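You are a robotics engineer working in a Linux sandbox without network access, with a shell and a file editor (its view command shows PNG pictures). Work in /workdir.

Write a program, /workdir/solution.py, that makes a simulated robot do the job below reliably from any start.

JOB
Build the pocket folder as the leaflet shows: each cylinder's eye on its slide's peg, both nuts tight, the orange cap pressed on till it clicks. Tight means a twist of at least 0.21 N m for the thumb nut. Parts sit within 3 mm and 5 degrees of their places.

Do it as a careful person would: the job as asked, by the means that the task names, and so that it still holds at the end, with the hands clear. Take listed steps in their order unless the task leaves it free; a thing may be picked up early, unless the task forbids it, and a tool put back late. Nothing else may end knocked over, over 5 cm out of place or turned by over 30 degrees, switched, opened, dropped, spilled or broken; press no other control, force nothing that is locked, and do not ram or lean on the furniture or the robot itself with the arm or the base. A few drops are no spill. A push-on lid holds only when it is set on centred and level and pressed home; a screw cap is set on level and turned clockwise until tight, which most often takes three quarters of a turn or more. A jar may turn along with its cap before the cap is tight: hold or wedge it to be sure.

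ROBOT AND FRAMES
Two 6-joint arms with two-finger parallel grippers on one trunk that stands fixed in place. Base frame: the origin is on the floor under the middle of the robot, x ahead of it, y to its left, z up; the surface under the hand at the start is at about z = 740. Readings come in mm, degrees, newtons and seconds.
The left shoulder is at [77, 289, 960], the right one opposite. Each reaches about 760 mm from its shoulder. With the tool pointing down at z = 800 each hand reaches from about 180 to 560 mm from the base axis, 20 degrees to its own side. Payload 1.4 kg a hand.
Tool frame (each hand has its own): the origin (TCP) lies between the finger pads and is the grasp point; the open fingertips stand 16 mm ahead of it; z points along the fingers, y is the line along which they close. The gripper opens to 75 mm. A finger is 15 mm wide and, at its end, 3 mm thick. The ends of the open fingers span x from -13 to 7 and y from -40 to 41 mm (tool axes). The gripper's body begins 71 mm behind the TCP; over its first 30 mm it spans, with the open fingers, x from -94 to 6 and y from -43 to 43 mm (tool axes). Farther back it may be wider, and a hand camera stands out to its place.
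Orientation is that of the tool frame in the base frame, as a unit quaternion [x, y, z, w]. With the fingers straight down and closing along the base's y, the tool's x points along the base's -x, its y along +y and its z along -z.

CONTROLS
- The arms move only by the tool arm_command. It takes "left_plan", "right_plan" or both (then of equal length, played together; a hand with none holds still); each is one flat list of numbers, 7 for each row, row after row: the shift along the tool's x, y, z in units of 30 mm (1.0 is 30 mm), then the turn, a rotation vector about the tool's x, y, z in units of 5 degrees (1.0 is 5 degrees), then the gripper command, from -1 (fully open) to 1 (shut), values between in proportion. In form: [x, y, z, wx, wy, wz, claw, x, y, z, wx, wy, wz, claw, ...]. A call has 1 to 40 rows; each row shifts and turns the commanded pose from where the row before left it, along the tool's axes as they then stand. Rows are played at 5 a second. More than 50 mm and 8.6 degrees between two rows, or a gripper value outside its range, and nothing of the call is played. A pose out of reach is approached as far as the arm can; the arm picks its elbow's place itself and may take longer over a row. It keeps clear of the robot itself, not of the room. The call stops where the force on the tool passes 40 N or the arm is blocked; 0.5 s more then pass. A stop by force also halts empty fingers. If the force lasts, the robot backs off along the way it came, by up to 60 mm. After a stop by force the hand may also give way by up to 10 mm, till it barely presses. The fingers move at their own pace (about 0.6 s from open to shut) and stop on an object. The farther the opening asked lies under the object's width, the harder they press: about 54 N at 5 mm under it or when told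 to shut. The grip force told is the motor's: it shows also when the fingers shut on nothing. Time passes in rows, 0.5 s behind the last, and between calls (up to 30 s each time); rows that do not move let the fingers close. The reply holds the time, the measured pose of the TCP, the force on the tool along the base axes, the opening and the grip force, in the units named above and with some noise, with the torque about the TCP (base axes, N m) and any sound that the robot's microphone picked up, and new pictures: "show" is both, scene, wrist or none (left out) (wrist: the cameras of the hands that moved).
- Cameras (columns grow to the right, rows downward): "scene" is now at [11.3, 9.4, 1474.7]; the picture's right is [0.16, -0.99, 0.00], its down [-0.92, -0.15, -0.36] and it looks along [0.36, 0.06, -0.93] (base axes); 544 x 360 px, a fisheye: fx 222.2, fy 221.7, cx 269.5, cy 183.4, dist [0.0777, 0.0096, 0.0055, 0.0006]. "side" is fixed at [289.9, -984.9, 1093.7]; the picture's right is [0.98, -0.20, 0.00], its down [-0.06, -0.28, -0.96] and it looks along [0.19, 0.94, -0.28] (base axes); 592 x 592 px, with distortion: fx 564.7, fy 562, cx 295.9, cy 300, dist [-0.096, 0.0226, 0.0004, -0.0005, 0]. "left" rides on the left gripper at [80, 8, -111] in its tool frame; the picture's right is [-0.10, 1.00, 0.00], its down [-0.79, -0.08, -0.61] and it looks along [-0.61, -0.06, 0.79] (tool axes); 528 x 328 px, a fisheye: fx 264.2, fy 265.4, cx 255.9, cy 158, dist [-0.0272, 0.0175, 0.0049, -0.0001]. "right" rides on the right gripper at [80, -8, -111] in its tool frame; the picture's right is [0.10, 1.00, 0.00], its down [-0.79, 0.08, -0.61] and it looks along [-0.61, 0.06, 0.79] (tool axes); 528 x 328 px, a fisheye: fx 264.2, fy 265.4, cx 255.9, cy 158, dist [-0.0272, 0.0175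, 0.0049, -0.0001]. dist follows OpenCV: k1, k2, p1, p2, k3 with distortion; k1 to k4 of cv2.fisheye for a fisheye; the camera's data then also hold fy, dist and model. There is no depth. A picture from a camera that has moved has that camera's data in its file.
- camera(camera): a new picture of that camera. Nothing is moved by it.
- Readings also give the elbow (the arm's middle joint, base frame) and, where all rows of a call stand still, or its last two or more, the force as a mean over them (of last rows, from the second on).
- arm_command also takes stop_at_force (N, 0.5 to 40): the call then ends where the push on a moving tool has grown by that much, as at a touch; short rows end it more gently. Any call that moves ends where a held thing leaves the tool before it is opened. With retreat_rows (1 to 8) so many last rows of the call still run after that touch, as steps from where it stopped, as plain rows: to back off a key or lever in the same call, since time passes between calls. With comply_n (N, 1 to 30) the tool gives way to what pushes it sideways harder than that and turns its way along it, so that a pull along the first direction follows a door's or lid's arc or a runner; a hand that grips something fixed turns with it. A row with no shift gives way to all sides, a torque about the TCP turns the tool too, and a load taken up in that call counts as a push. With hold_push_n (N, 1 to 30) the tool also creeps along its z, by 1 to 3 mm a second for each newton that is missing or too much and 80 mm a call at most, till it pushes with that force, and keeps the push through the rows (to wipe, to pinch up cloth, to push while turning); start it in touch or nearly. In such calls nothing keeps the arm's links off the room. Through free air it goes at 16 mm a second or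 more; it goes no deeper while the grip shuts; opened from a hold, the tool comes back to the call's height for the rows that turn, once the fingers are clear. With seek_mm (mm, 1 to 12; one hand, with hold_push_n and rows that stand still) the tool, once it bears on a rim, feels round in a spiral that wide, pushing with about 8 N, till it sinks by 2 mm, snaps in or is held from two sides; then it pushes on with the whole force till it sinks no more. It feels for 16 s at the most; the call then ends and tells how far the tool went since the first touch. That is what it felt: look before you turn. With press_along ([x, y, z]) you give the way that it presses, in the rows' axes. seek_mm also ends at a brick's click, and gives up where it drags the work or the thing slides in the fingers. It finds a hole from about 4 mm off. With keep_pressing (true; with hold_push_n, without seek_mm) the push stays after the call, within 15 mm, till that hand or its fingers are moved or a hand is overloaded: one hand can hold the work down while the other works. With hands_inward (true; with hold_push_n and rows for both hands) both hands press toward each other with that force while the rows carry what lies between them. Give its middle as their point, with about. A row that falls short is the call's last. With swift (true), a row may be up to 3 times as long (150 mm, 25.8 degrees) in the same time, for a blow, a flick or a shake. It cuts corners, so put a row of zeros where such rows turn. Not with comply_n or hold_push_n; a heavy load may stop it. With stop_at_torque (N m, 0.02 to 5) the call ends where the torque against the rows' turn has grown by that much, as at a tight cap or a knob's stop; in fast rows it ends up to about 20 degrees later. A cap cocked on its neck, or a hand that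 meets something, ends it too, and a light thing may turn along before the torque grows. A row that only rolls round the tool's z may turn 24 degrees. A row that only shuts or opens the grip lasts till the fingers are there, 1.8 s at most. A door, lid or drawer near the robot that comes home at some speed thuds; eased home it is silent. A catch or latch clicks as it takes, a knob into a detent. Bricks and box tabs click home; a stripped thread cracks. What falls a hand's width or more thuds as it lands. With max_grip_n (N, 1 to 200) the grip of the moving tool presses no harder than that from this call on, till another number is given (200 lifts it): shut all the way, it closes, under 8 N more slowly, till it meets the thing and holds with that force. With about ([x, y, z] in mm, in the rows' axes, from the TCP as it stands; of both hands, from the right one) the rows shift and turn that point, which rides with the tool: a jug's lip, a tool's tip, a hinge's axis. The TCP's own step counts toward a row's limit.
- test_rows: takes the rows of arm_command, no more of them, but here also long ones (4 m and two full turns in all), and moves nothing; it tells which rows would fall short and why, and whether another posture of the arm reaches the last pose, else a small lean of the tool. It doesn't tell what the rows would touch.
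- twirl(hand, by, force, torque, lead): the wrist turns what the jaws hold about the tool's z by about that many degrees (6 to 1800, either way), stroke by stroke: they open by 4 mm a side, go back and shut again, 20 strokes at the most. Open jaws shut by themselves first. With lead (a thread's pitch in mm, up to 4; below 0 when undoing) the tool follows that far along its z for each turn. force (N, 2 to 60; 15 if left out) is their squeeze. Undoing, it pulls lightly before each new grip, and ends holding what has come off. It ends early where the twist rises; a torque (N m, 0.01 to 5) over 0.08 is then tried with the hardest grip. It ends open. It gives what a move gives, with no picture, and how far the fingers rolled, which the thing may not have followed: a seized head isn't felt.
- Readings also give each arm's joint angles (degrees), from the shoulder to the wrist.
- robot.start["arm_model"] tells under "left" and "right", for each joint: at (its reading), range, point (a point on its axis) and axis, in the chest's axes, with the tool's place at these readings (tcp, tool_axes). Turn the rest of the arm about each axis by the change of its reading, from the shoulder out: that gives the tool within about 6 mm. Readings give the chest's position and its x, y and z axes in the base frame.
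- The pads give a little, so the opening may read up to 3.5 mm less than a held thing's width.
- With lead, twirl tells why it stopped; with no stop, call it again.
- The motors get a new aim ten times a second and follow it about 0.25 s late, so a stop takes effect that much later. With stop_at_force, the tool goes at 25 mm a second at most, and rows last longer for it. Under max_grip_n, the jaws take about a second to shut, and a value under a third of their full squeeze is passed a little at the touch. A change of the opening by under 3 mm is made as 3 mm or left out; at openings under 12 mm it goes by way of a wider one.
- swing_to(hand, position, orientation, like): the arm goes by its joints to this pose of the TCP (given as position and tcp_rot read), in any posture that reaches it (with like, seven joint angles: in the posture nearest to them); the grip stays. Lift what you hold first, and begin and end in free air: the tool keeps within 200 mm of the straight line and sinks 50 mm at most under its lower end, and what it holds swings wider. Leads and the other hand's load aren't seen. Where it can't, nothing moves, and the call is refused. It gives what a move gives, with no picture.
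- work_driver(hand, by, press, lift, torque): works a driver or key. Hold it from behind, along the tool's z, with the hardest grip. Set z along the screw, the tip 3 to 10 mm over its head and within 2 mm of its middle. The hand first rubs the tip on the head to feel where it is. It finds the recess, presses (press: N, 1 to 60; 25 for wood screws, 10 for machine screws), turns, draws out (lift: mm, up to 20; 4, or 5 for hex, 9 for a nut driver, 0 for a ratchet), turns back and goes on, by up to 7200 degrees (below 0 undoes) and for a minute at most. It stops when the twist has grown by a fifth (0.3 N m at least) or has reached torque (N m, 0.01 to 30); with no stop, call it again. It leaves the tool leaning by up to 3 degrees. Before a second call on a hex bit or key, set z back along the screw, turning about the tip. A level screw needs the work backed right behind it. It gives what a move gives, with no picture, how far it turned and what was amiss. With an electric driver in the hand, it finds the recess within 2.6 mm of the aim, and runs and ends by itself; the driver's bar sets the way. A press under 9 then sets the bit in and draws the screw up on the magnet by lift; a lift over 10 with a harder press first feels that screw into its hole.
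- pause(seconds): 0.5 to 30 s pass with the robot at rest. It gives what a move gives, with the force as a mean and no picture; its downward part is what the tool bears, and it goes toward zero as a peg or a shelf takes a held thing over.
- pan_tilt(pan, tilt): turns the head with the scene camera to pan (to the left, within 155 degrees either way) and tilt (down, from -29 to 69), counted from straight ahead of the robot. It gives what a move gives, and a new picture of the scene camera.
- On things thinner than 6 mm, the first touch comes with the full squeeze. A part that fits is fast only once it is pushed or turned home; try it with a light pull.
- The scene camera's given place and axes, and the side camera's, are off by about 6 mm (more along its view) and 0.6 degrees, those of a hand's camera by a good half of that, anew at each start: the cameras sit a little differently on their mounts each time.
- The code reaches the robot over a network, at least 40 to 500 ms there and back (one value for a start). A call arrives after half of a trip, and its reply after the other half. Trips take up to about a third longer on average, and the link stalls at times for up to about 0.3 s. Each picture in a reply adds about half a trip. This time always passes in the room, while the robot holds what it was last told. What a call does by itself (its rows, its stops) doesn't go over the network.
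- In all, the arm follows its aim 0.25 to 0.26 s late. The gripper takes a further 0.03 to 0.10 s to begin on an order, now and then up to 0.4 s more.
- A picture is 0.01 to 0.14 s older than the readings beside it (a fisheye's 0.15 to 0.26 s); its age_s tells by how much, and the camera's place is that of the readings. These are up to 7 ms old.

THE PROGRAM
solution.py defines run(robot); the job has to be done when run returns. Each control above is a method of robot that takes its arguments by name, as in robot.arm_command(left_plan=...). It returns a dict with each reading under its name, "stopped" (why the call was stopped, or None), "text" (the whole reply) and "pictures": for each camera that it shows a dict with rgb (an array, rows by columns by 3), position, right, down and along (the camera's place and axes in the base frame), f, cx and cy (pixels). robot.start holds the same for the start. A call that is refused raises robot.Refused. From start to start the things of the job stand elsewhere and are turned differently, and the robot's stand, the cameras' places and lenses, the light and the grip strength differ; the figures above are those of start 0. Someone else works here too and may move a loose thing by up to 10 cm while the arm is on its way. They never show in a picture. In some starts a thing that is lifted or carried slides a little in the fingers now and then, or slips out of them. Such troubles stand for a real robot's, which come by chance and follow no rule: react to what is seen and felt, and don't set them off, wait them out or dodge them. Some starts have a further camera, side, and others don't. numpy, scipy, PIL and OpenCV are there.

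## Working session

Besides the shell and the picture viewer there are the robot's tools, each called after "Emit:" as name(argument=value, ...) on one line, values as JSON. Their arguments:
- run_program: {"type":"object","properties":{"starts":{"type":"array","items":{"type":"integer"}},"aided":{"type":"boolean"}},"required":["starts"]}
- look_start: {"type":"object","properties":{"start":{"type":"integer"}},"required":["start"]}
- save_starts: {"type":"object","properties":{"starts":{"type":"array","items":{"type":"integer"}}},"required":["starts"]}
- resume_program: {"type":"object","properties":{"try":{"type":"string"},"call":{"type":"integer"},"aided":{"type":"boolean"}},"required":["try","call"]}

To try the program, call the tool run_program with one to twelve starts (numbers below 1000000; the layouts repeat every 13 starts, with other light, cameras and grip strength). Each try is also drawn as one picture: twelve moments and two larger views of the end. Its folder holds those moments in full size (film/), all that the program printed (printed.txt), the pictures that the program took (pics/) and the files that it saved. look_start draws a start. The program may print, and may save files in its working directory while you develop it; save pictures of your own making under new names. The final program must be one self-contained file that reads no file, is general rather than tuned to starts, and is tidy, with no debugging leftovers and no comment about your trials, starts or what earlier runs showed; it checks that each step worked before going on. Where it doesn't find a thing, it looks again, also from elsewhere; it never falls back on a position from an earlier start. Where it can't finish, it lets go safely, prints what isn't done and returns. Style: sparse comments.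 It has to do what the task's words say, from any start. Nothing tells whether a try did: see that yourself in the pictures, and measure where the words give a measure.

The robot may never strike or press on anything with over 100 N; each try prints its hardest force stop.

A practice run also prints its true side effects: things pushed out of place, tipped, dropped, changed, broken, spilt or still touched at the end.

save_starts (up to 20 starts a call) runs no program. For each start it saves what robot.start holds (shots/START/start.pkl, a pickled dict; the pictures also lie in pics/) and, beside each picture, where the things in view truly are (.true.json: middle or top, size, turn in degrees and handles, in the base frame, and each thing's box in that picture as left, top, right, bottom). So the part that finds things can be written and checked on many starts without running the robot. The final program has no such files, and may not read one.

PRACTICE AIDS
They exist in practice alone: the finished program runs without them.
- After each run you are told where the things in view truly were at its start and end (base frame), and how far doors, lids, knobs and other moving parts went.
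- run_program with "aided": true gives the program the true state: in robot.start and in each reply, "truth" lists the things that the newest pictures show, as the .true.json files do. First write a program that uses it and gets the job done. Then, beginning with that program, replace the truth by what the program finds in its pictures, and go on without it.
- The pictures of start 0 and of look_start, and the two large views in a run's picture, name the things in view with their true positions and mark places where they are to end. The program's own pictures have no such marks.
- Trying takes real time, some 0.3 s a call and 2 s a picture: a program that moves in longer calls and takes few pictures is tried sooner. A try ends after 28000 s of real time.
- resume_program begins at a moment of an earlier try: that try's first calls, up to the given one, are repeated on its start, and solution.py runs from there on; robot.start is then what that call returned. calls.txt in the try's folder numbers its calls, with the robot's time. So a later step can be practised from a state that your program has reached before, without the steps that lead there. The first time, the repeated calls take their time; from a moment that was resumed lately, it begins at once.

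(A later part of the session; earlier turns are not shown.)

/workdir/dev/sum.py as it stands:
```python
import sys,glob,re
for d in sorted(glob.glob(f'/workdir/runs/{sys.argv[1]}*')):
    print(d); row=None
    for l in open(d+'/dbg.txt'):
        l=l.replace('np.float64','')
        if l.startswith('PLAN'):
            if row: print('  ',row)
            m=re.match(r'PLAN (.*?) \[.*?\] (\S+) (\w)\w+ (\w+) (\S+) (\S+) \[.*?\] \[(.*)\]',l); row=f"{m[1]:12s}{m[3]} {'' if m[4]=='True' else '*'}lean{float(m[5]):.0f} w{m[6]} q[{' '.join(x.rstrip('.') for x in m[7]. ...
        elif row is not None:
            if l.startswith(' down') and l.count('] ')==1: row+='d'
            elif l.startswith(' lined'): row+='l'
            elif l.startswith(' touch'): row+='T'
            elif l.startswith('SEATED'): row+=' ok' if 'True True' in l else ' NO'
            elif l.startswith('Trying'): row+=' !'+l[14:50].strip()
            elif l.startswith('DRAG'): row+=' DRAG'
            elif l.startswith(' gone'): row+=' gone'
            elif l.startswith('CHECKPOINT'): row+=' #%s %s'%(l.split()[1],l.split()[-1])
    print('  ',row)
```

Emit:
run_program(starts=[0,7,8,9], aided=true)

```text
start 0: the program ran to its end; ended at 1719 s after 1066 calls; force stops 0; side effects: none; picture: runs/026_start0/film.png
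truly, at the start (base frame, mm): pocket template middle [343.0, 268.0, 750.0], turned -33.0 degrees; long folding slide middle [743.0, 339.0, 752.0], turned 6.0 degrees; air cylinder middle [342.0, -87.0, 757.0], turned 45.0 degrees; long folding slide middle [549.0, 427.0, 752.0], turned -39.0 degrees; air cylinder middle [276.0, -184.0, 757.0], turned 155.0 degrees; short folding slide middle [641.0, 251.0, 752.0], turned 156.0 degrees; air cylinder middle [656.0, -282.0, 757.0], turned 174.0 degrees; short folding slide middle [345.0, 63.0, 752.0], turned 153.0 degrees; air cylinder middle [637.0, -361.0, 757.0], turned -17.0 degrees; bridge bar middle [552.0, -477.0, 745.0], turned 8.0 degrees; spacer sleeve middle [621.0, -221.0, 751.0], turned 31.0 degrees; spacer sleeve middle [412.0, -367.0, 751.0], turned 113.0 degrees; thumb nut middle [430.0, -244.0, 747.0], turned -54.0 degrees; thumb nut middle [555.0, -284.0, 747.0], turned 123.0 degrees; size coding cap middle [505.0, -344.0, 752.0], turned -51.0 degrees
truly, at the end (base frame, mm): pocket template middle [506.0, -20.0, 762.0], turned -90.0 degrees; long folding slide middle [491.0, 71.0, 764.0], turned 90.0 degrees; air cylinder middle [491.0, -158.0, 769.0], turned -90.0 degrees; long folding slide middle [491.0, -110.0, 764.0], turned -90.0 degrees; air cylinder middle [629.0, -84.0, 769.0], turned -25.0 degrees; short folding slide middle [585.0, 24.0, 764.0], turned 25.0 degrees; air cylinder middle [361.0, -285.0, 755.0], turned 110.0 degrees; short folding slide middle [586.0, -64.0, 764.0], turned -26.0 degrees; air cylinder middle [491.0, 118.0, 769.0], turned 89.0 degrees; bridge bar middle [552.0, -477.0, 745.0], turned 8.0 degrees; spacer sleeve middle [621.0, -221.0, 751.0], turned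 31.0 degrees; spacer sleeve middle [412.0, -367.0, 751.0], turned 113.0 degrees; thumb nut middle [430.0, -244.0, 747.0], turned -54.0 degrees; thumb nut middle [555.0, -284.0, 747.0], turned 123.0 degrees; size coding cap middle [505.0, -344.0, 752.0], turned -51.0 degrees
Trying again: dropped on purpose.
Trying again: the long slide is not home.
Trying again: the long slide is not home.
Trying again: dropped on purpose.
Trying again: the cylinder is not home.
Trying again: the cylinder is not home.
Trying again: dropped on purpose.
Trying again: dropped on purpose.
Stopped: a step made no headway. Not done: 1 x cylinder, 2 x sleeve, 1 x bar, 2 x nut, 1 x cap, tightening the nuts.

start 7: the program ran to its end; ended at 1606 s after 871 calls; force stops 0; side effects: none; picture: runs/026_start7/film.png
truly, at the start (base frame, mm): pocket template middle [617.0, 333.0, 750.0], turned 104.0 degrees; long folding slide middle [447.0, 327.0, 752.0], turned 177.0 degrees; air cylinder middle [607.0, -322.0, 757.0], turned -118.0 degrees; long folding slide middle [405.0, 484.0, 752.0], turned -71.0 degrees; air cylinder middle [327.0, -68.0, 757.0], turned 50.0 degrees; short folding slide middle [558.0, 564.0, 752.0], turned 141.0 degrees; air cylinder middle [261.0, -221.0, 757.0], turned -129.0 degrees; short folding slide middle [277.0, 271.0, 752.0], turned 5.0 degrees; air cylinder middle [640.0, -213.0, 757.0], turned -113.0 degrees; bridge bar middle [528.0, -466.0, 745.0], turned 33.0 degrees; spacer sleeve middle [326.0, -212.0, 751.0], turned -1.0 degrees; thumb nut middle [466.0, -281.0, 747.0], turned 122.0 degrees; thumb nut middle [770.0, -278.0, 747.0], turned -123.0 degrees; size coding cap middle [556.0, -173.0, 752.0], turned 4.0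 degrees
truly, at the end (base frame, mm): pocket template middle [507.0, 30.0, 762.0], turned -90.0 degrees; long folding slide middle [491.0, 120.0, 764.0], turned 90.0 degrees; air cylinder middle [628.0, -33.0, 769.0], turned -27.0 degrees; long folding slide middle [491.0, -60.0, 764.0], turned -90.0 degrees; air cylinder middle [629.0, 94.0, 769.0], turned 25.0 degrees; short folding slide middle [585.0, -13.0, 766.0], turned -25.0 degrees; air cylinder middle [491.0, -108.0, 769.0], turned -89.0 degrees; short folding slide middle [585.0, 74.0, 764.0], turned 26.0 degrees; air cylinder middle [491.0, 168.0, 769.0], turned 91.0 degrees; bridge bar middle [528.0, -466.0, 745.0], turned 33.0 degrees; spacer sleeve middle [545.0, -68.0, 763.0], turned 32.0 degrees; spacer sleeve middle [609.0, 112.0, 761.0], turned -110.0 degrees; thumb nut middle [466.0, -281.0, 747.0], turned 122.0 degrees; thumb nut middle [770.0, -278.0, 747.0], turned -123.0 degrees; size coding cap middle [556.0, -173.0, 752.0], turned 4.0 degrees
Trying again: dropped on purpose.
Trying again: dropped on purpose.
Trying again: the long slide is not home.
Trying again: dropped on purpose.
Trying again: the left arm fell short: stopped in row 8 (left hand): the held thing left the tool; the commanded pose is now the measured one.
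Trying again: the short slide is not home.
Trying again: dropped on purpose.
Trying again: dropped on purpose.
Trying again: dropped on purpose.
Trying again: dropped on purpose.
Trying again: the sleeve is not home.
Trying again: the sleeve is not home.
Trying again: the sleeve is out of reach.
Trying again: the sleeve is out of reach.
Trying again: the sleeve is out of reach.
Trying again: the sleeve is out of reach.
Trying again: the sleeve is out of reach.
Trying again: the sleeve is out of reach.
Stopped: the sleeve is out of reach. Not done: 1 x sleeve, 1 x bar, 2 x nut, 1 x cap, tightening the nuts.

start 8: the program ran to its end; ended at 1807 s after 1050 calls; force stops 0; side effects: none; picture: runs/026_start8/film.png
truly, at the start (base frame, mm): pocket template middle [296.0, 203.0, 750.0], turned -147.0 degrees; long folding slide middle [612.0, 328.0, 752.0], turned -175.0 degrees; air cylinder middle [364.0, -217.0, 757.0], turned -151.0 degrees; long folding slide middle [624.0, 218.0, 752.0], turned 82.0 degrees; air cylinder middle [255.0, -172.0, 757.0], turned -60.0 degrees; short folding slide middle [405.0, 488.0, 752.0], turned -116.0 degrees; air cylinder middle [714.0, -348.0, 757.0], turned 133.0 degrees; short folding slide middle [498.0, 255.0, 752.0], turned -125.0 degrees; air cylinder middle [474.0, -401.0, 757.0], turned 115.0 degrees; bridge bar middle [242.0, -385.0, 745.0], turned -159.0 degrees; spacer sleeve middle [528.0, -480.0, 751.0], turned 39.0 degrees; spacer sleeve middle [460.0, -241.0, 751.0], turned 62.0 degrees; thumb nut middle [510.0, -292.0, 747.0], turned 50.0 degrees; thumb nut middle [618.0, -402.0, 747.0], turned 154.0 degrees; size coding cap middle [302.0, -299.0, 752.0], turned 2.0 degrees
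truly, at the end (base frame, mm): pocket template middle [456.0, -20.0, 762.0], turned -90.0 degrees; long folding slide middle [441.0, -110.0, 764.0], turned -89.0 degrees; air cylinder middle [441.0, -158.0, 769.0], turned -91.0 degrees; long folding slide middle [441.0, 71.0, 764.0], turned 90.0 degrees; air cylinder middle [440.0, 117.0, 769.0], turned 90.0 degrees; short folding slide middle [535.0, 24.0, 764.0], turned 26.0 degrees; air cylinder middle [578.0, 45.0, 769.0], turned 25.0 degrees; short folding slide middle [535.0, -63.0, 764.0], turned -26.0 degrees; air cylinder middle [577.0, -84.0, 769.0], turned -25.0 degrees; bridge bar middle [242.0, -385.0, 745.0], turned -159.0 degrees; spacer sleeve middle [495.0, -119.0, 763.0], turned -112.0 degrees; spacer sleeve middle [674.0, -248.0, 749.0], turned 1.0 degrees; thumb nut middle [510.0, -292.0, 747.0], turned 50.0 degrees; thumb nut middle [618.0, -402.0, 747.0], turned 154.0 degrees; size coding cap middle [302.0, -299.0, 752.0], turned 2.0 degrees
Trying again: dropped on purpose.
Trying again: dropped on purpose.
Trying again: dropped on purpose.
Trying again: the short slide is not home.
Trying again: dropped on purpose.
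Trying again: the cylinder is not home.
Trying again: dropped on purpose.
Trying again: dropped on purpose.
Trying again: the sleeve is out of reach.
Trying again: the sleeve is out of reach.
Trying again: the sleeve is out of reach.
Trying again: the sleeve is out of reach.
Trying again: the sleeve is out of reach.
Trying again: the sleeve is out of reach.
Trying again: the sleeve is out of reach.
Stopped: the sleeve is out of reach. Not done: 1 x sleeve, 1 x bar, 2 x nut, 1 x cap, tightening the nuts.

start 9: the program ran to its end; ended at 703 s after 459 calls; force stops 0; side effects: none; picture: runs/026_start9/film.png
truly, at the start (base frame, mm): pocket template middle [370.0, 267.0, 750.0], turned 85.0 degrees; long folding slide middle [377.0, 393.0, 752.0], turned 100.0 degrees; air cylinder middle [254.0, 54.0, 757.0], turned 165.0 degrees; long folding slide middle [737.0, 272.0, 752.0], turned -86.0 degrees; air cylinder middle [421.0, -271.0, 757.0], turned -113.0 degrees; short folding slide middle [510.0, 403.0, 752.0], turned 160.0 degrees; air cylinder middle [300.0, -43.0, 757.0], turned 49.0 degrees; short folding slide middle [608.0, 270.0, 752.0], turned -109.0 degrees; air cylinder middle [628.0, -300.0, 757.0], turned -100.0 degrees; bridge bar middle [541.0, -514.0, 745.0], turned 54.0 degrees; spacer sleeve middle [334.0, -428.0, 751.0], turned 149.0 degrees; spacer sleeve middle [282.0, -136.0, 751.0], turned 40.0 degrees; thumb nut middle [357.0, -373.0, 747.0], turned 130.0 degrees; thumb nut middle [678.0, -413.0, 747.0], turned -165.0 degrees; size coding cap middle [657.0, -55.0, 752.0], turned 48.0 degrees
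truly, at the end (base frame, mm): pocket template middle [275.0, 196.0, 750.0], turned 80.0 degrees; long folding slide middle [377.0, 393.0, 752.0], turned 100.0 degrees; air cylinder middle [254.0, 54.0, 757.0], turned 165.0 degrees; long folding slide middle [737.0, 272.0, 752.0], turned -86.0 degrees; air cylinder middle [421.0, -271.0, 757.0], turned -113.0 degrees; short folding slide middle [510.0, 403.0, 752.0], turned 160.0 degrees; air cylinder middle [300.0, -43.0, 757.0], turned 49.0 degrees; short folding slide middle [608.0, 270.0, 752.0], turned -109.0 degrees; air cylinder middle [628.0, -300.0, 757.0], turned -100.0 degrees; bridge bar middle [541.0, -514.0, 745.0], turned 54.0 degrees; spacer sleeve middle [334.0, -428.0, 751.0], turned 149.0 degrees; spacer sleeve middle [282.0, -136.0, 751.0], turned 40.0 degrees; thumb nut middle [357.0, -373.0, 747.0], turned 130.0 degrees; thumb nut middle [678.0, -413.0, 747.0], turned -165.0 degrees; size coding cap middle [657.0, -55.0, 752.0], turned 48.0 degrees
Stopped: a step made no headway. Not done: 1 x template, 2 x long slide, 2 x short slide, 4 x cylinder, 2 x sleeve, 1 x bar, 2 x nut, 1 x cap, tightening the nuts.
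```

```bash
cd /workdir; wc -l src/*.py; ls runs | tail -8; python3 dev/sum.py 026 | cut -c1-220 | head -150
```

```text
  117 src/a_geo.py
  245 src/b_shape.py
  194 src/c_view.py
  155 src/d_find.py
  271 src/e_arm.py
  210 src/f_plan.py
  659 src/g_job.py
    8 src/h_run.py
 1859 total
025_start2
025_start3
025_start4
025_start6
026_start0
026_start7
026_start8
026_start9
/workdir/runs/026_start0
   template    l lean25 w15.0 q[37 64 54 44 104 33] d !dropped on purpose. gone
   template    r *lean25 w15.0 q[63 61 61 29 90 -1] dd gone
   template    r lean25 w15.0 q[35 53 75 28 103 29] dlT ok #107 201s
   long slide  l *lean20 w42.3 q[52 34 114 15 90 0] d
   long slide  r lean5 w42.3 q[22 58 65 50 91 19] d ok !the long slide is not home.
   long slide  r *lean5 w42.3 q[23 29 122 25 84 -80] d gone
   long slide  r lean5 w42.3 q[22 57 66 50 91 19] dlT ok #193 353s
   long slide  l *lean55 w21.5 q[3 44 116 -23 124 27] d
   long slide  l lean15 w42.3 q[27 57 66 46 96 24] d ok !the long slide is not home.
   long slide  l *lean15 w42.3 q[24 33 114 31 75 -77] d gone
   long slide  l lean15 w42.3 q[27 57 66 46 96 24] dlTTT ok #288 508s
   short slide r lean30 w21.5 q[29 67 47 45 113 47] d ok #309 552s
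   short slide l *lean35 w21.5 q[6 33 119 34 54 -96] d !dropped on purpose. gone
   short slide l *lean10 w42.3 q[17 32 118 23 91 5] d
   short slide r lean35 w21.5 q[33 64 56 21 93 2] dllTTT ok #383 675s
   cylinder    r lean5 w29.6 q[9 46 89 42 84 95] d NO gone !the cylinder is not home.
   cylinder    r lean40 w29.6 q[39 67 50 31 59 -46] dllT ok #439 774s
   cylinder    r *lean20 w29.6 q[8 36 108 13 92 4] d gone
   cylinder    r lean0 w29.6 q[22 51 78 48 89 -71] d ok !the cylinder is not home.
   cylinder    r *lean10 w29.6 q[7 45 90 32 90 4] d gone
   cylinder    r lean0 w29.6 q[22 51 78 48 89 -71] dlTT ok #532 928s
   cylinder    r *lean10 w29.6 q[16 25 134 18 79 92] d !dropped on purpose. gone
   cylinder    r *lean5 w29.6 q[19 24 133 20 84 95] d
   cylinder    r lean45 w29.6 q[28 67 53 26 123 40] dlT ok #594 1034s
   cylinder    r *lean30 w29.6 q[-24 48 88 49 60 -109] d !dropped on purpose. gone
   cylinder    r *lean90 w25.5 q[10 20 134 17 108 66] d gone
   cylinder    r *lean90 w39.7 q[11 29 119 29 89 -32] d gone
   cylinder    r *lean90 w39.7 q[8 31 115 31 89 -15] d gone
   cylinder    r *lean90 w39.7 q[11 29 119 29 89 -32] d gone
   cylinder    r *lean90 w39.7 q[8 31 115 31 89 -15] d gone
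   cylinder    r *lean90 w39.7 q[8 31 115 31 89 -15] d gone
   cylinder    r *lean90 w39.7 q[11 29 119 29 89 -32] d gone
   cylinder    r *lean90 w39.7 q[11 29 119 29 89 -32] d gone
   cylinder    r *lean90 w39.7 q[8 31 115 31 89 -15] d gone
   cylinder    r *lean90 w39.7 q[8 31 115 31 89 -15] d gone
   cylinder    r *lean90 w39.7 q[8 31 115 31 89 -15] d gone
   cylinder    r *lean90 w39.7 q[8 31 115 31 89 -15] d gone
   cylinder    r *lean90 w39.7 q[8 31 115 31 89 -15] d gone
   cylinder    r *lean90 w39.7 q[8 31 115 31 89 -15] d gone
   cylinder    r *lean90 w39.7 q[11 29 119 29 89 -33] d gone
   cylinder    r *lean90 w39.7 q[11 29 119 29 89 -32] d gone
   cylinder    r *lean90 w39.7 q[8 31 115 31 89 -15] d gone
   cylinder    r *lean90 w39.7 q[8 31 115 31 89 -15] d gone
   cylinder    r *lean90 w39.7 q[8 31 115 31 89 -15] d gone
   cylinder    r *lean90 w39.7 q[11 29 119 29 89 -32] d gone
   cylinder    r *lean90 w39.7 q[11 29 119 29 89 -33] d gone
   cylinder    r *lean90 w39.7 q[8 31 115 31 89 -15] d gone
   cylinder    r *lean90 w39.7 q[8 31 115 31 89 -15] d gone
   cylinder    r *lean90 w39.7 q[8 31 115 31 89 -15] d gone
/workdir/runs/026_start7
   template    l *lean30 w15.0 q[32 33 116 38 62 -102] d !dropped on purpose. gone
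   template    l *lean30 w15.0 q[32 33 117 38 62 -102] d
   template    l lean20 w15.0 q[33 60 61 44 102 29] dllT ok #95 183s
   long slide  l lean10 w42.3 q[22 57 67 49 95 19] d !dropped on purpose. gone
   long slide  l lean35 w42.3 q[45 63 59 34 115 37] dlTTTT ok #154 286s
   long slide  l *lean15 w42.3 q[35 33 116 19 90 -7] d gone
   long slide  l lean10 w42.3 q[22 57 68 49 96 19] d ok !the long slide is not home.
   long slide  l *lean15 w42.3 q[35 33 115 20 85 -26] d gone
   long slide  l lean10 w42.3 q[22 57 68 49 96 19] dlTTT ok #247 435s
   short slide l lean35 w42.3 q[19 67 51 38 68 -42] d !dropped on purpose. gone
   short slide l lean35 w42.3 q[19 67 51 38 68 -42] d !the left arm fell short: stopped in gone
   short slide l lean35 w42.3 q[19 67 51 38 68 -42] dlTTTT ok #319 555s
   short slide l *lean35 w42.3 q[4 51 86 12 105 17] d gone
   short slide l *lean30 w42.3 q[16 27 128 19 63 -75] d
   short slide l *lean20 w42.3 q[21 30 121 32 72 -91] d
   short slide l *lean20 w42.3 q[21 30 121 32 72 -91] d
   short slide r lean35 w42.3 q[25 71 43 38 70 -31] d ok !the short slide is not home.
   short slide r *lean50 w42.3 q[17 39 122 -24 119 29] d gone
   short slide r lean35 w42.3 q[25 71 43 38 70 -31] dlTTTT ok #461 807s
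   cylinder    l lean0 w29.6 q[21 56 70 56 92 -71] d !dropped on purpose. gone
   cylinder    r lean5 w29.6 q[30 62 58 62 96 -59] dlT ok #505 895s
   cylinder    r *lean45 w29.6 q[54 30 135 -30 87 -1] d !dropped on purpose. gone
   cylinder    r *lean50 w29.6 q[61 38 124 -33 92 4] ddd
   cylinder    l lean0 w29.6 q[21 56 70 57 92 -71] dlTT ok #582 1055s
   cylinder    l *lean70 w39.7 q[23 35 128 2 39 -70] d !dropped on purpose. gone
   cylinder    l *lean70 w29.6 q[25 36 124 4 39 -69] d gone
   cylinder    l lean45 w29.6 q[27 72 45 34 125 39] dlT ok #643 1175s
   cylinder    r lean50 w39.7 q[17 70 52 19 57 -33] d !dropped on purpose. gone
   cylinder    r lean50 w39.7 q[16 70 52 19 57 -33] dllT ok #692 1262s
   sleeve      r lean25 w18.0 q[24 57 66 34 81 -21] d NO gone !the sleeve is not home.
   sleeve      r *lean30 w18.0 q[10 46 94 21 69 -43] dd gone
   sleeve      r lean25 w18.0 q[25 57 66 34 81 -21] dllT ok #777 1416s DRAG
   sleeve      r *lean55 w18.0 q[50 40 113 27 146 93] dd
   sleeve      l lean20 w18.0 q[19 58 63 42 85 -22] d NO gone !the sleeve is not home. !the sleeve is out of reach. !the sleeve is out of reach. !the sleeve is out of reach. !the sleeve is out of reach. !the sleeve is ou
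/workdir/runs/026_start8
   template    l lean15 w15.0 q[41 59 63 45 101 36] dlT ok #67 130s
   long slide  l lean30 w42.3 q[36 36 109 8 108 29] d !dropped on purpose. gone
   long slide  l lean30 w42.3 q[36 36 109 8 108 28] d
   long slide  l lean30 w42.3 q[36 36 109 8 108 28] dlTT ok #122 206s
   long slide  l *lean25 w21.5 q[50 39 103 36 66 -94] d
   long slide  r lean0 w42.3 q[24 54 74 52 92 23] d
   long slide  r lean0 w42.3 q[24 54 74 52 92 23] d !dropped on purpose. gone
   long slide  r *lean5 w21.5 q[49 31 118 27 87 -52] d gone
   long slide  r lean0 w42.3 q[24 54 74 52 92 23] dllTTT ok #225 386s
   short slide l *lean0 w42.3 q[25 25 131 23 91 71] d
   short slide r lean20 w42.3 q[26 63 55 46 79 -38] dlTTTTllTTTTllTTTTlTTTTlTTTTllTTTTlTTTTlTTTTlTllTTTTlTTTT ok #485 752s
   short slide l *lean0 w42.3 q[-34 38 107 33 92 92] d
   short slide l lean30 w42.3 q[28 58 68 28 74 -36] d !dropped on purpose. gone
   short slide l *lean30 w42.3 q[15 58 69 54 121 92] d gone
   short slide l lean30 w42.3 q[28 58 68 28 74 -36] dlTTTT ok !the short slide is not home.
   short slide l *lean30 w42.3 q[14 46 92 20 115 46] d gone
   short slide l lean30 w42.3 q[28 58 68 28 74 -36] dlTTTTlTTTTlTTTT ok #683 1079s
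   cylinder    r lean0 w29.6 q[25 44 92 44 92 -65] d !dropped on purpose. gone
   cylinder    r lean0 w29.6 q[26 44 91 44 92 -65] dllT ok #728 1154s
   cylinder    l lean15 w29.6 q[24 43 93 49 105 111] dlT ok #752 1205s
   cylinder    r *lean5 w29.6 q[-6 37 108 35 97 93] d
   cylinder    r lean35 w29.6 q[28 64 55 37 119 47] d NO gone !the cylinder is not home.
   cylinder    r *lean55 w29.6 q[-42 61 71 63 40 -111] d
   cylinder    r lean40 w29.6 q[36 66 55 18 98 7] dlTlT ok #855 1406s
   cylinder    r *lean120 w29.6 q[57 49 98 55 112 -40] d !dropped on purpose. gone
   cylinder    r *lean70 w39.7 q[30 32 133 16 36 -92] 
   cylinder    r *lean100 w39.7 q[44 36 110 43 94 -17] 
   cylinder    r *lean100 w39.7 q[20 26 129 30 83 58] 
   cylinder    r *lean70 w39.7 q[30 31 133 16 36 -92] d gone
   cylinder    l lean45 w29.6 q[40 68 54 11 101 7] dlT ok #940 1572s
   sleeve      r lean0 w18.0 q[29 54 72 53 92 -92]  goned !dropped on purpose. gone
   sleeve      r lean5 w18.0 q[16 56 71 53 87 85] dlT ok #998 1700s !the sleeve is out of reach.
   sleeve      r *lean50 w18 q[-18 45 109 30 62 80]  gone gone !the sleeve is out of reach. !the sleeve is out of reach. !the sleeve is out of reach. !the sleeve is out of reach. !the sleeve is out of reach. !the sleeve 
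/workdir/runs/026_start9
   template    l *lean0 w15.0 q[23 25 130 24 90 14] d
   template    l *lean5 w15.0 q[23 29 125 30 89 13] d
   template    l *lean5 w15.0 q[23 29 125 31 89 13] d
   template    l *lean5 w15.0 q[23 29 125 31 89 13] d
   template    l *lean5 w15.0 q[23 29 125 31 89 13] d
   template    l *lean5 w15.0 q[23 29 125 31 89 13] d
   template    l *lean5 w15.0 q[23 29 125 31 89 13] d
   template    l *lean5 w15.0 q[23 29 125 31 89 13] d
   template    l *lean5 w15.0 q[23 29 125 31 89 13] d
   template    l *lean5 w15.0 q[23 29 125 31 89 13] d
   template    l *lean5 w15.0 q[23 29 125 31 89 13] d
   template    l *lean5 w15.0 q[23 29 125 31 89 13] d
   template    l *lean5 w15.0 q[23 29 125 31 89 13] d
   template    l *lean5 w15.0 q[23 29 125 31 89 13] d
   template    l *lean5 w15.0 q[23 29 125 31 89 13] d
   template    l *lean5 w15.0 q[23 29 125 31 89 13] d
   template    l *lean5 w15.0 q[23 29 125 31 89 13] d
   template    l *lean5 w15.0 q[23 29 125 31 89 13] d
   template    l *lean5 w15.0 q[23 29 125 31 89 13] d
   template    l *lean5 w15.0 q[23 29 125 31 89 13] d
   template    l *lean5 w15.0 q[23 29 125 31 89 13] d
   template    l *lean0 w15.0 q[23 25 130 24 90 14] d
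   template    l *lean5 w15.0 q[23 29 125 31 89 13] d
   template    l *lean5 w15.0 q[23 29 125 31 89 13] d
   template    l *lean5 w15.0 q[23 29 125 31 89 13] d
```

```bash
cd /workdir; cat src/a_geo.py src/b_shape.py
```

```text
"""Builds the pocket folder: template, slides, cylinders, sleeves, bar, nuts and cap.

Lengths are in mm, angles in degrees; a pose is a 4 x 4 matrix in the base frame.
"""
import re
from functools import cache
from itertools import product

import cv2
import numpy as np
from scipy.linalg import block_diag
from scipy.spatial import ConvexHull
from scipy.spatial.transform import Rotation

TABLE, DECK = 740.0, 752.0
UP = np.array([0.0, 0.0, 1.0])
SIDE = {"left": 1.0, "right": -1.0}
LOW = np.array([-148.0, -88, 14, -88, 2, -118])
HIGH = np.array([173.0, 118, 175, 88, 178, 118])
FLIP = np.diag([-1.0, 1, -1, 1])
norm = np.linalg.norm
inv = np.linalg.inv


class Trouble(Exception):
    pass


# ---------------------------------------------------------------- geometry

def turn(axis, degrees):
    a = np.radians(np.asarray(degrees, float))
    i, j = (axis + 1) % 3, (axis + 2) % 3
    T = np.zeros(a.shape + (4, 4))
    T[..., axis, axis] = T[..., 3, 3] = 1
    T[..., i, i] = T[..., j, j] = np.cos(a)
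    T[..., j, i] = np.sin(a)
    T[..., i, j] = -T[..., j, i]
    return T


def shift(x=0.0, y=0.0, z=0.0):
    T = np.tile(np.eye(4), np.broadcast(x, y, z).shape + (1, 1))
    T[..., 0, 3], T[..., 1, 3], T[..., 2, 3] = x, y, z
    return T


def planar(x, y, z, yaw):
    return shift(x, y, z) @ turn(2, yaw)


def twist(v):
    v = np.asarray(v, float)
    T = shift(v[..., 0], v[..., 1], v[..., 2])
    T[..., :3, :3] = Rotation.from_rotvec(np.radians(v[..., 3:])).as_matrix()
    return T


def untwist(T):
    return np.concatenate([T[..., :3, 3], np.degrees(Rotation.from_matrix(T[..., :3, :3]).as_rotvec())], -1)


def carry(T, P):
    return P @ np.swapaxes(T[..., :3, :3], -1, -2) + T[..., None, :3, 3]


def unit(v):
    return v / (norm(v, axis=-1, keepdims=True) + 1e-12)


def bearing(v):
    return np.degrees(np.arctan2(v[..., 1], v[..., 0]))


def wrap(degrees):
    return (degrees + 180) % 360 - 180


def tilt(T):
    return np.degrees(np.arccos(np.clip(T[..., 2, 2], -1, 1)))


def pointing(heading, lean, roll=0.0):
    return turn(2, heading) @ turn(1, -np.asarray(lean, float)) @ turn(2, roll) @ FLIP


def links(s, q):
    """Frames of the shoulder, the elbow, the fourth joint, the wrist and the tool."""
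    q = np.moveaxis(q, -1, 0)
    shoulder = planar(60, 300 * s, 960, -s * q[0]) @ shift(20) @ turn(1, q[1])
    elbow = shoulder @ shift(z=264) @ turn(1, q[2] - 90)
    fourth = elbow @ shift(245, 0, 60) @ turn(1, q[3] - 90)
    wrist = fourth @ shift(z=-74) @ turn(0, s * (q[4] - 90))
    return shoulder, elbow, fourth, wrist, wrist @ turn(2, s * q[5]) @ FLIP @ shift(44, 0, 166.3)


def forward(s, q):
    return links(s, q)[4]


def inverse(s, T):
    """Joint angles for a tool pose; out of reach, the elbow's angle falls under its limit."""
    w = (T @ [-44, 0, -166.3, 1])[..., :3] - [60, 300 * s, 960]
    azimuth = bearing(w)
    A = turn(2, -azimuth) @ T @ FLIP
    pitch = np.arctan2(A[..., 0, 2], A[..., 2, 2])
    r = np.hypot(w[..., 0], w[..., 1]) - 20 + 74 * np.sin(pitch)
    z = w[..., 2] + 74 * np.cos(pitch)
    a, b = 264.0, np.hypot(245, 60)
    bend = np.arccos(np.clip((r * r + z * z - a * a - b * b) / (2 * a * b), -1, 1))
    q2 = np.arctan2(r, z) - np.arctan2(b * np.sin(bend), a + b * np.cos(bend))
    q3 = bend + np.arctan2(60, 245) - np.maximum(np.hypot(r, z) - a - b, 0) / 30
    q5 = np.pi / 2 - s * np.arcsin(np.clip(A[..., 1, 2], -1, 1))
    q6 = s * np.arctan2(A[..., 1, 0], A[..., 1, 1])
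    return np.degrees(np.stack([-s * np.radians(azimuth), q2, q3, pitch + np.pi - q2 - q3, q5, q6], -1))


# ---------------------------------------------------------------- shapes

class Shape:
    """Convex solids, with points along their edges for fitting and for clearance."""

    def __init__(self, step=3.0):
        self.step = step
        self.edges, self.rounds, self.planes, self.corners, self.paints, self.cloud = [], [], [], [], [], []

    def along(self, a, b, step):
        count = max(1, int(norm(b - a) / step))
        return a + (np.arange(count)[:, None] + 0.5) / count * (b - a)

    def edge(self, points, tangent, face, other):
        self.edges.append(np.hstack(np.broadcast_arrays(points, tangent, face, other)))

    def solid(self, corners, paint="", sharp=True):
        hull = ConvexHull(np.array(corners, float))
        self.planes.append(np.unique(hull.equations.round(4) + 0.0, axis=0))
        self.corners.append(hull.points)
        self.paints.append(paint)
        self.cloud.append(hull.points)
        for i, neighbours in enumerate(hull.neighbors):
            for j in neighbours[neighbours > i]:
                face, other = hull.equations[[i, j], :3]
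                if face @ other < 0.999:
                    a, b = hull.points[np.intersect1d(hull.simplices[i], hull.simplices[j])]
                    self.cloud.append(self.along(a, b, 2 * self.step))
                    if sharp and norm(b - a) > 4:
                        self.edge(self.along(a, b, self.step * (1 + norm(b - a) / 120)), unit(b - a), face, other)

    def prism(self, outline, z0, z1, paint="", at=np.eye(4), sharp=True):
        self.solid(carry(at, np.array([(x, y, z) for x, y in outline for z in (z0, z1)], float)), paint, sharp)

    def box(self, x0, x1, y0, y1, z0, z1, paint="", at=np.eye(4), sharp=True):
        self.prism([(x0, y0), (x1, y0), (x1, y1), (x0, y1)], z0, z1, paint, at, sharp)

    def ring(self, x, y, r, z, up=1, hole=False):
        a = np.linspace(0, 2 * np.pi, max(10, int(8 * r / self.step)), endpoint=False)
        out = np.c_[np.cos(a), np.sin(a), 0 * a]
        self.edge(out * r + [x, y, z], np.cross(UP, out), UP * up, UP * up if hole else out)

    def tube(self, a, b, r, paint=""):
        a, b = np.array(a, float), np.array(b, float)
        axis = unit(b - a)
        self.rounds.append(np.hstack(np.broadcast_arrays(self.along(a, b, 0.7 * self.step), axis, np.full(3, float(r)))))
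        across = np.cross(axis, [0, 1, 0])
        w = np.arange(12) * np.pi / 6
        rim = r * (np.outer(np.cos(w), across) + np.outer(np.sin(w), np.cross(axis, across)))
        self.solid(np.vstack([a + rim, b + rim]), paint, False)

    def pillar(self, x, y, r, z0, z1, paint=""):
        self.tube((x, y, z0), (x, y, z1), r, paint)
        self.ring(x, y, r, z1)
        self.ring(x, y, r, z0, -1)

    def bore(self, x, y, r, z0, z1):
        self.ring(x, y, r, z1, 1, True)
        self.ring(x, y, r, z0, -1, True)

    def finish(self):
        self.edges = np.vstack(self.edges + [np.zeros((0, 12))])
        self.rounds = np.vstack(self.rounds + [np.zeros((0, 9))])
        self.cloud = np.vstack(self.cloud)
        most = max(map(len, self.planes))
        self.planes = np.array([np.resize(p, (most, 4)) for p in self.planes])
        self.centres = np.array([c.mean(0) for c in self.corners])
        self.radii = np.array([norm(c - c.mean(0), axis=1).max() for c in self.corners])
        self.middle = (self.cloud.min(0) + self.cloud.max(0)) / 2
        self.radius = norm(self.cloud - self.middle, axis=1).max()
        return self

    def contour(self, eye):
        """Points and tangents of the edges that face the eye."""
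        to_eye = eye - self.edges[:, :3]
        front = np.maximum((to_eye * self.edges[:, 6:9]).sum(1), (to_eye * self.edges[:, 9:]).sum(1)) > 0
        centre, axis, r = self.rounds[:, :3], self.rounds[:, 3:6], self.rounds[:, 6:7]
        v = eye - centre
        v -= axis * (v * axis).sum(1, keepdims=True)
        k = np.minimum(r / (norm(v, axis=1, keepdims=True) + 1e-9), 1)
        aside = np.cross(axis, unit(v)) * np.sqrt(1 - k * k)
        points = [self.edges[front, :3], centre + r * (k * unit(v) + aside), centre + r * (k * unit(v) - aside)]
        return np.vstack(points), np.vstack([self.edges[front, 3:6], axis, axis])

    def hides(self, eye, points, grow):
        ray, to = unit(points - eye), self.centres - eye
        p, s = np.nonzero((to * to).sum(1) - np.maximum(ray @ to.T, 0) ** 2 < (self.radii + 2) ** 2)
        slope = np.einsum("nfk,nk->nf", self.planes[s, :, :3], points[p] - eye)
        t = (grow - self.planes @ np.r_[eye, 1])[s] / np.where(np.abs(slope) < 1e-9, 1e-9, slope)
        enter, leave = np.where(slope <= -1e-9, t, -1e9).max(1), np.where(slope > -1e-9, t, 1e9).min(1)
        return np.isin(np.arange(len(points)), p[(enter < leave) & (enter < 1) & (leave > 0)])

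    def distance(self, points, far):
        points = points[norm(points - self.middle, axis=1) < self.radius + far]
        p, s = np.nonzero(norm(points[:, None] - self.centres, axis=2) < self.radii + far)
        heights = np.einsum("nfk,nk->nf", self.planes[s, :, :3], points[p]) + self.planes[s, :, 3]
        return heights.max(1).min(initial=far)


POSTS = [planar(-56.8, 162.1, 0, 90), planar(-56.8, -162.1, 0, -90),
         planar(102.5, 74.6, 0, 25.8), planar(102.5, -74.6, 0, -25.8)]
STUDS = [(-2.7, 98.05), (-2.7, -98.05)]
STUD_TOP, PLATE_HALF = 45.6, (130.7, 184.7)
KNOB = (-104.7, -135.1)
CYLINDER_HOLE, CYLINDER_EYE, SLIDE_PEG = 24.5, -29.5, 17.9
ROUND = "sleeve", "nut", "cap"


def make_shapes():
    names = "plate", "leaflet", "template", "long slide", "short slide", "cylinder", "sleeve", "bar", "nut", "cap"
    shapes = {name: Shape(4.0 if name == "leaflet" else 2.0 if name in ROUND else 3.0) for name in names}
    s = shapes["plate"]
    s.box(-130.7, 130.7, -184.7, 184.7, -12, 0, "deck")
    label = np.array([[-120.9, 80.4, 0], [-104, 80.4, 0], [-104, 155.7, 0], [-120.9, 155.7, 0]])
    for a, b in zip(label, np.roll(label, 1, 0)):
        s.edge(s.along(a, b, 4), unit(b - a), UP, UP)
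    s.prism(label[:, :2], -1, 0, sharp=False)
    for k, (x, y) in zip((1, -1), STUDS):
        s.pillar(117.8, 170 * k, 5, 0, 3.4)
        s.pillar(-117.8, 170 * k, 5, 0, 3.4)
        s.pillar(-87.7, 38 * k, 3.8, 0, 8.3)
        s.pillar(x, y, 2.92, 0, 32.15)
        s.pillar(x, y, 2.7, 32.15, STUD_TOP)
    for post in POSTS:
        s.pillar(*post[:2, 3], 2.9, 0, 19.4)
        s.box(-79.5, -47.9, 12, 16.7, 0, 5.6, at=post)
        s.box(-79.5, -47.9, -16.7, -12, 0, 5.6, at=post)
    s.pillar(*KNOB, 5.75, 0, 9.4)
    shapes["leaflet"].solid([(x, y, z) for y in (-210, 210) for x, z in ((0, 0), (152.5, 264), (190, 0))])
    s = shapes["template"]
    s.prism([(-61.9, -68.8), (61.9, -68.8), (61.9, 38.4), (0, 68.8), (-61.9, 38.4)], 0, 2.7, "white")
    s.box(-7.5, 7.5, -40.4, 50.4, 2.7, 20, "black")
    s.bore(38, -46, 4.6, 0, 2.7)
    s.bore(-38, -46, 4.6, 0, 2.7)
    for name, half in ("long slide", 48), ("short slide", 26.9):
        s = shapes[name]
        s.box(-26.5, -8.4, -half, half, 0, 3.2, "brass")
        s.box(-15.9, 26.4, -10.75, 10.75, 0, 13.3, "brass")
        s.pillar(SLIDE_PEG, 0, 2.6, 13.3, 24.2)
    s = shapes["cylinder"]
    s.box(-3.3, 36.4, -14.8, 14.8, 0, 25.5, "blue")
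    s.bore(CYLINDER_HOLE, 0, 3.55, 0, 25.5)
    s.pillar(7.4, 0, 4.1, 25.5, 33.7)
    s.pillar(CYLINDER_EYE, 0, 7.2, 14.7, 22.7)
    s.bore(CYLINDER_EYE, 0, 3.45, 14.7, 22.7)
    s.tube((CYLINDER_EYE + 7.2, 0, 19), (-3.3, 0, 19), 2.1)
    s = shapes["bar"]
    s.box(-111.9, 111.9, -11.9, 11.9, 0, 9.4, "red")
    s.bore(98.05, 0, 3.7, 0, 9.4)
    s.bore(-98.05, 0, 3.7, 0, 9.4)
    s = shapes["sleeve"]
    s.pillar(0, 0, 9.05, 0, 21.55, "white")
    s.bore(0, 0, 3.25, 0, 21.55)
    s = shapes["nut"]
    s.pillar(0, 0, 8.2, 0, 3.85, "black")
    s.pillar(0, 0, 13.65, 3.85, 14.85, "black")
    s.bore(0, 0, 3.1, 0, 14.85)
    s = shapes["cap"]
    s.pillar(0, 0, 9.93, 0, 21.95, "orange")
    s.pillar(0, 0, 8.05, 22, 24.05, "orange")
    return {name: s.finish() for name, s in shapes.items()}


SHAPES = make_shapes()
HANDS = {}
# A finger's sections from its tip back: z, least x, inner y, outer y.
FINGER = [(16, -3, 0, 2.8), (-10.9, -30, 0.9, 7.5), (-42, -66, 3, 20.5), (-50, -95, 3, 22), (-68, -95, 3, 22)]


def hand_shape(side, opening):
    key = side, round(opening)
    if key not in HANDS:
        s = Shape(2.5)
        for k in 1, -1:
            for pair in zip(FINGER, FINGER[1:]):
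                s.solid([(x, k * (key[1] / 2 + y), z) for z, least, *ys in pair for x in (least, 7) for y in ys], "finger", False)
        s.step = 5.0
        s.box(-95, 7, -43, 43, -85, -66, "body", sharp=False)
        s.box(-95, -16, -28, 28, -190, -85, sharp=False)
        s.box(-16, 80, 8 * side - 5, 8 * side + 5, -124, -113, sharp=False)
        s.step = 2.5
        s.box(-12, 12, -13, 13, -24, 0, at=shift(80, 8 * side, -110.4) @ turn(1, -37.8), sharp=False)
        HANDS[key] = s.finish()
    return HANDS[key]


def finger_outline(opening):
    """The edges of the fingers that the hand's own camera sees against the room."""
    s = Shape(2.0)
    s.box(-1, 1, -1, 1, -200, -198, sharp=False)
    line = np.array([(-44, 2.6, -23.5), (-29, 0.95, -10), (-3, -0.15, 16), (7, 0.25, 16), (7, 2.8, 16), (7, 7.5, -10.9), (7, 20.5, -42)])
    for k in 1, -1:
        points = (line + [0, opening / 2, 0]) * [1, k, 1]
            s.edge(s.along(a, b, s.step), unit(b - a), -UP, -UP)
    return s.finish()


class Thing:
    def __init__(self, kind, pose, shape=None, quality=0.0):
        self.kind, self.pose, self.shape = kind, pose, shape or SHAPES[kind]
        self.seat, self.quality, self.propped = None, quality, False

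    @property
    def askew(self):
        return self.propped or tilt(self.pose) > 5

    @property
    def middle(self):
        return (self.pose @ np.r_[self.shape.middle, 1])[:3]

    @property
    def bottom(self):
        return carry(self.pose, self.shape.cloud)[:, 2].min()

    def at(self, pose):
        return Thing(self.kind, pose, self.shape)


# How else a part may lie after a fall, and how many regrasps it then takes to stand it up.
SIDEWAYS, UPSIDE_DOWN = (turn(1, 90), 1), (turn(1, 180), 2)
TUMBLES = {"cylinder": [SIDEWAYS, (turn(0, 90), 1.5), (turn(0, -90), 1.5), (turn(1, 162), 2)],
           "sleeve": [SIDEWAYS], "nut": [SIDEWAYS, UPSIDE_DOWN], "cap": [SIDEWAYS, UPSIDE_DOWN]}


def rests(kind):
    return [(np.eye(4), 0)] + TUMBLES.get(kind, [])


def grounded(kind, T):
    """The pose moved so that the part lies on z = 0 with its middle over the origin."""
    thing = Thing(kind, T)
    return shift(*-thing.middle[:2], -thing.bottom) @ T


def clearance(thing, others, far=12.0):
    least = far
    for other in others:
        if norm(thing.middle - other.middle) < thing.shape.radius + other.shape.radius + least:
            T = inv(other.pose) @ thing.pose
            least = other.shape.distance(carry(T, thing.shape.cloud), least)
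            least = thing.shape.distance(carry(inv(T), other.shape.cloud), least)
    return least
```

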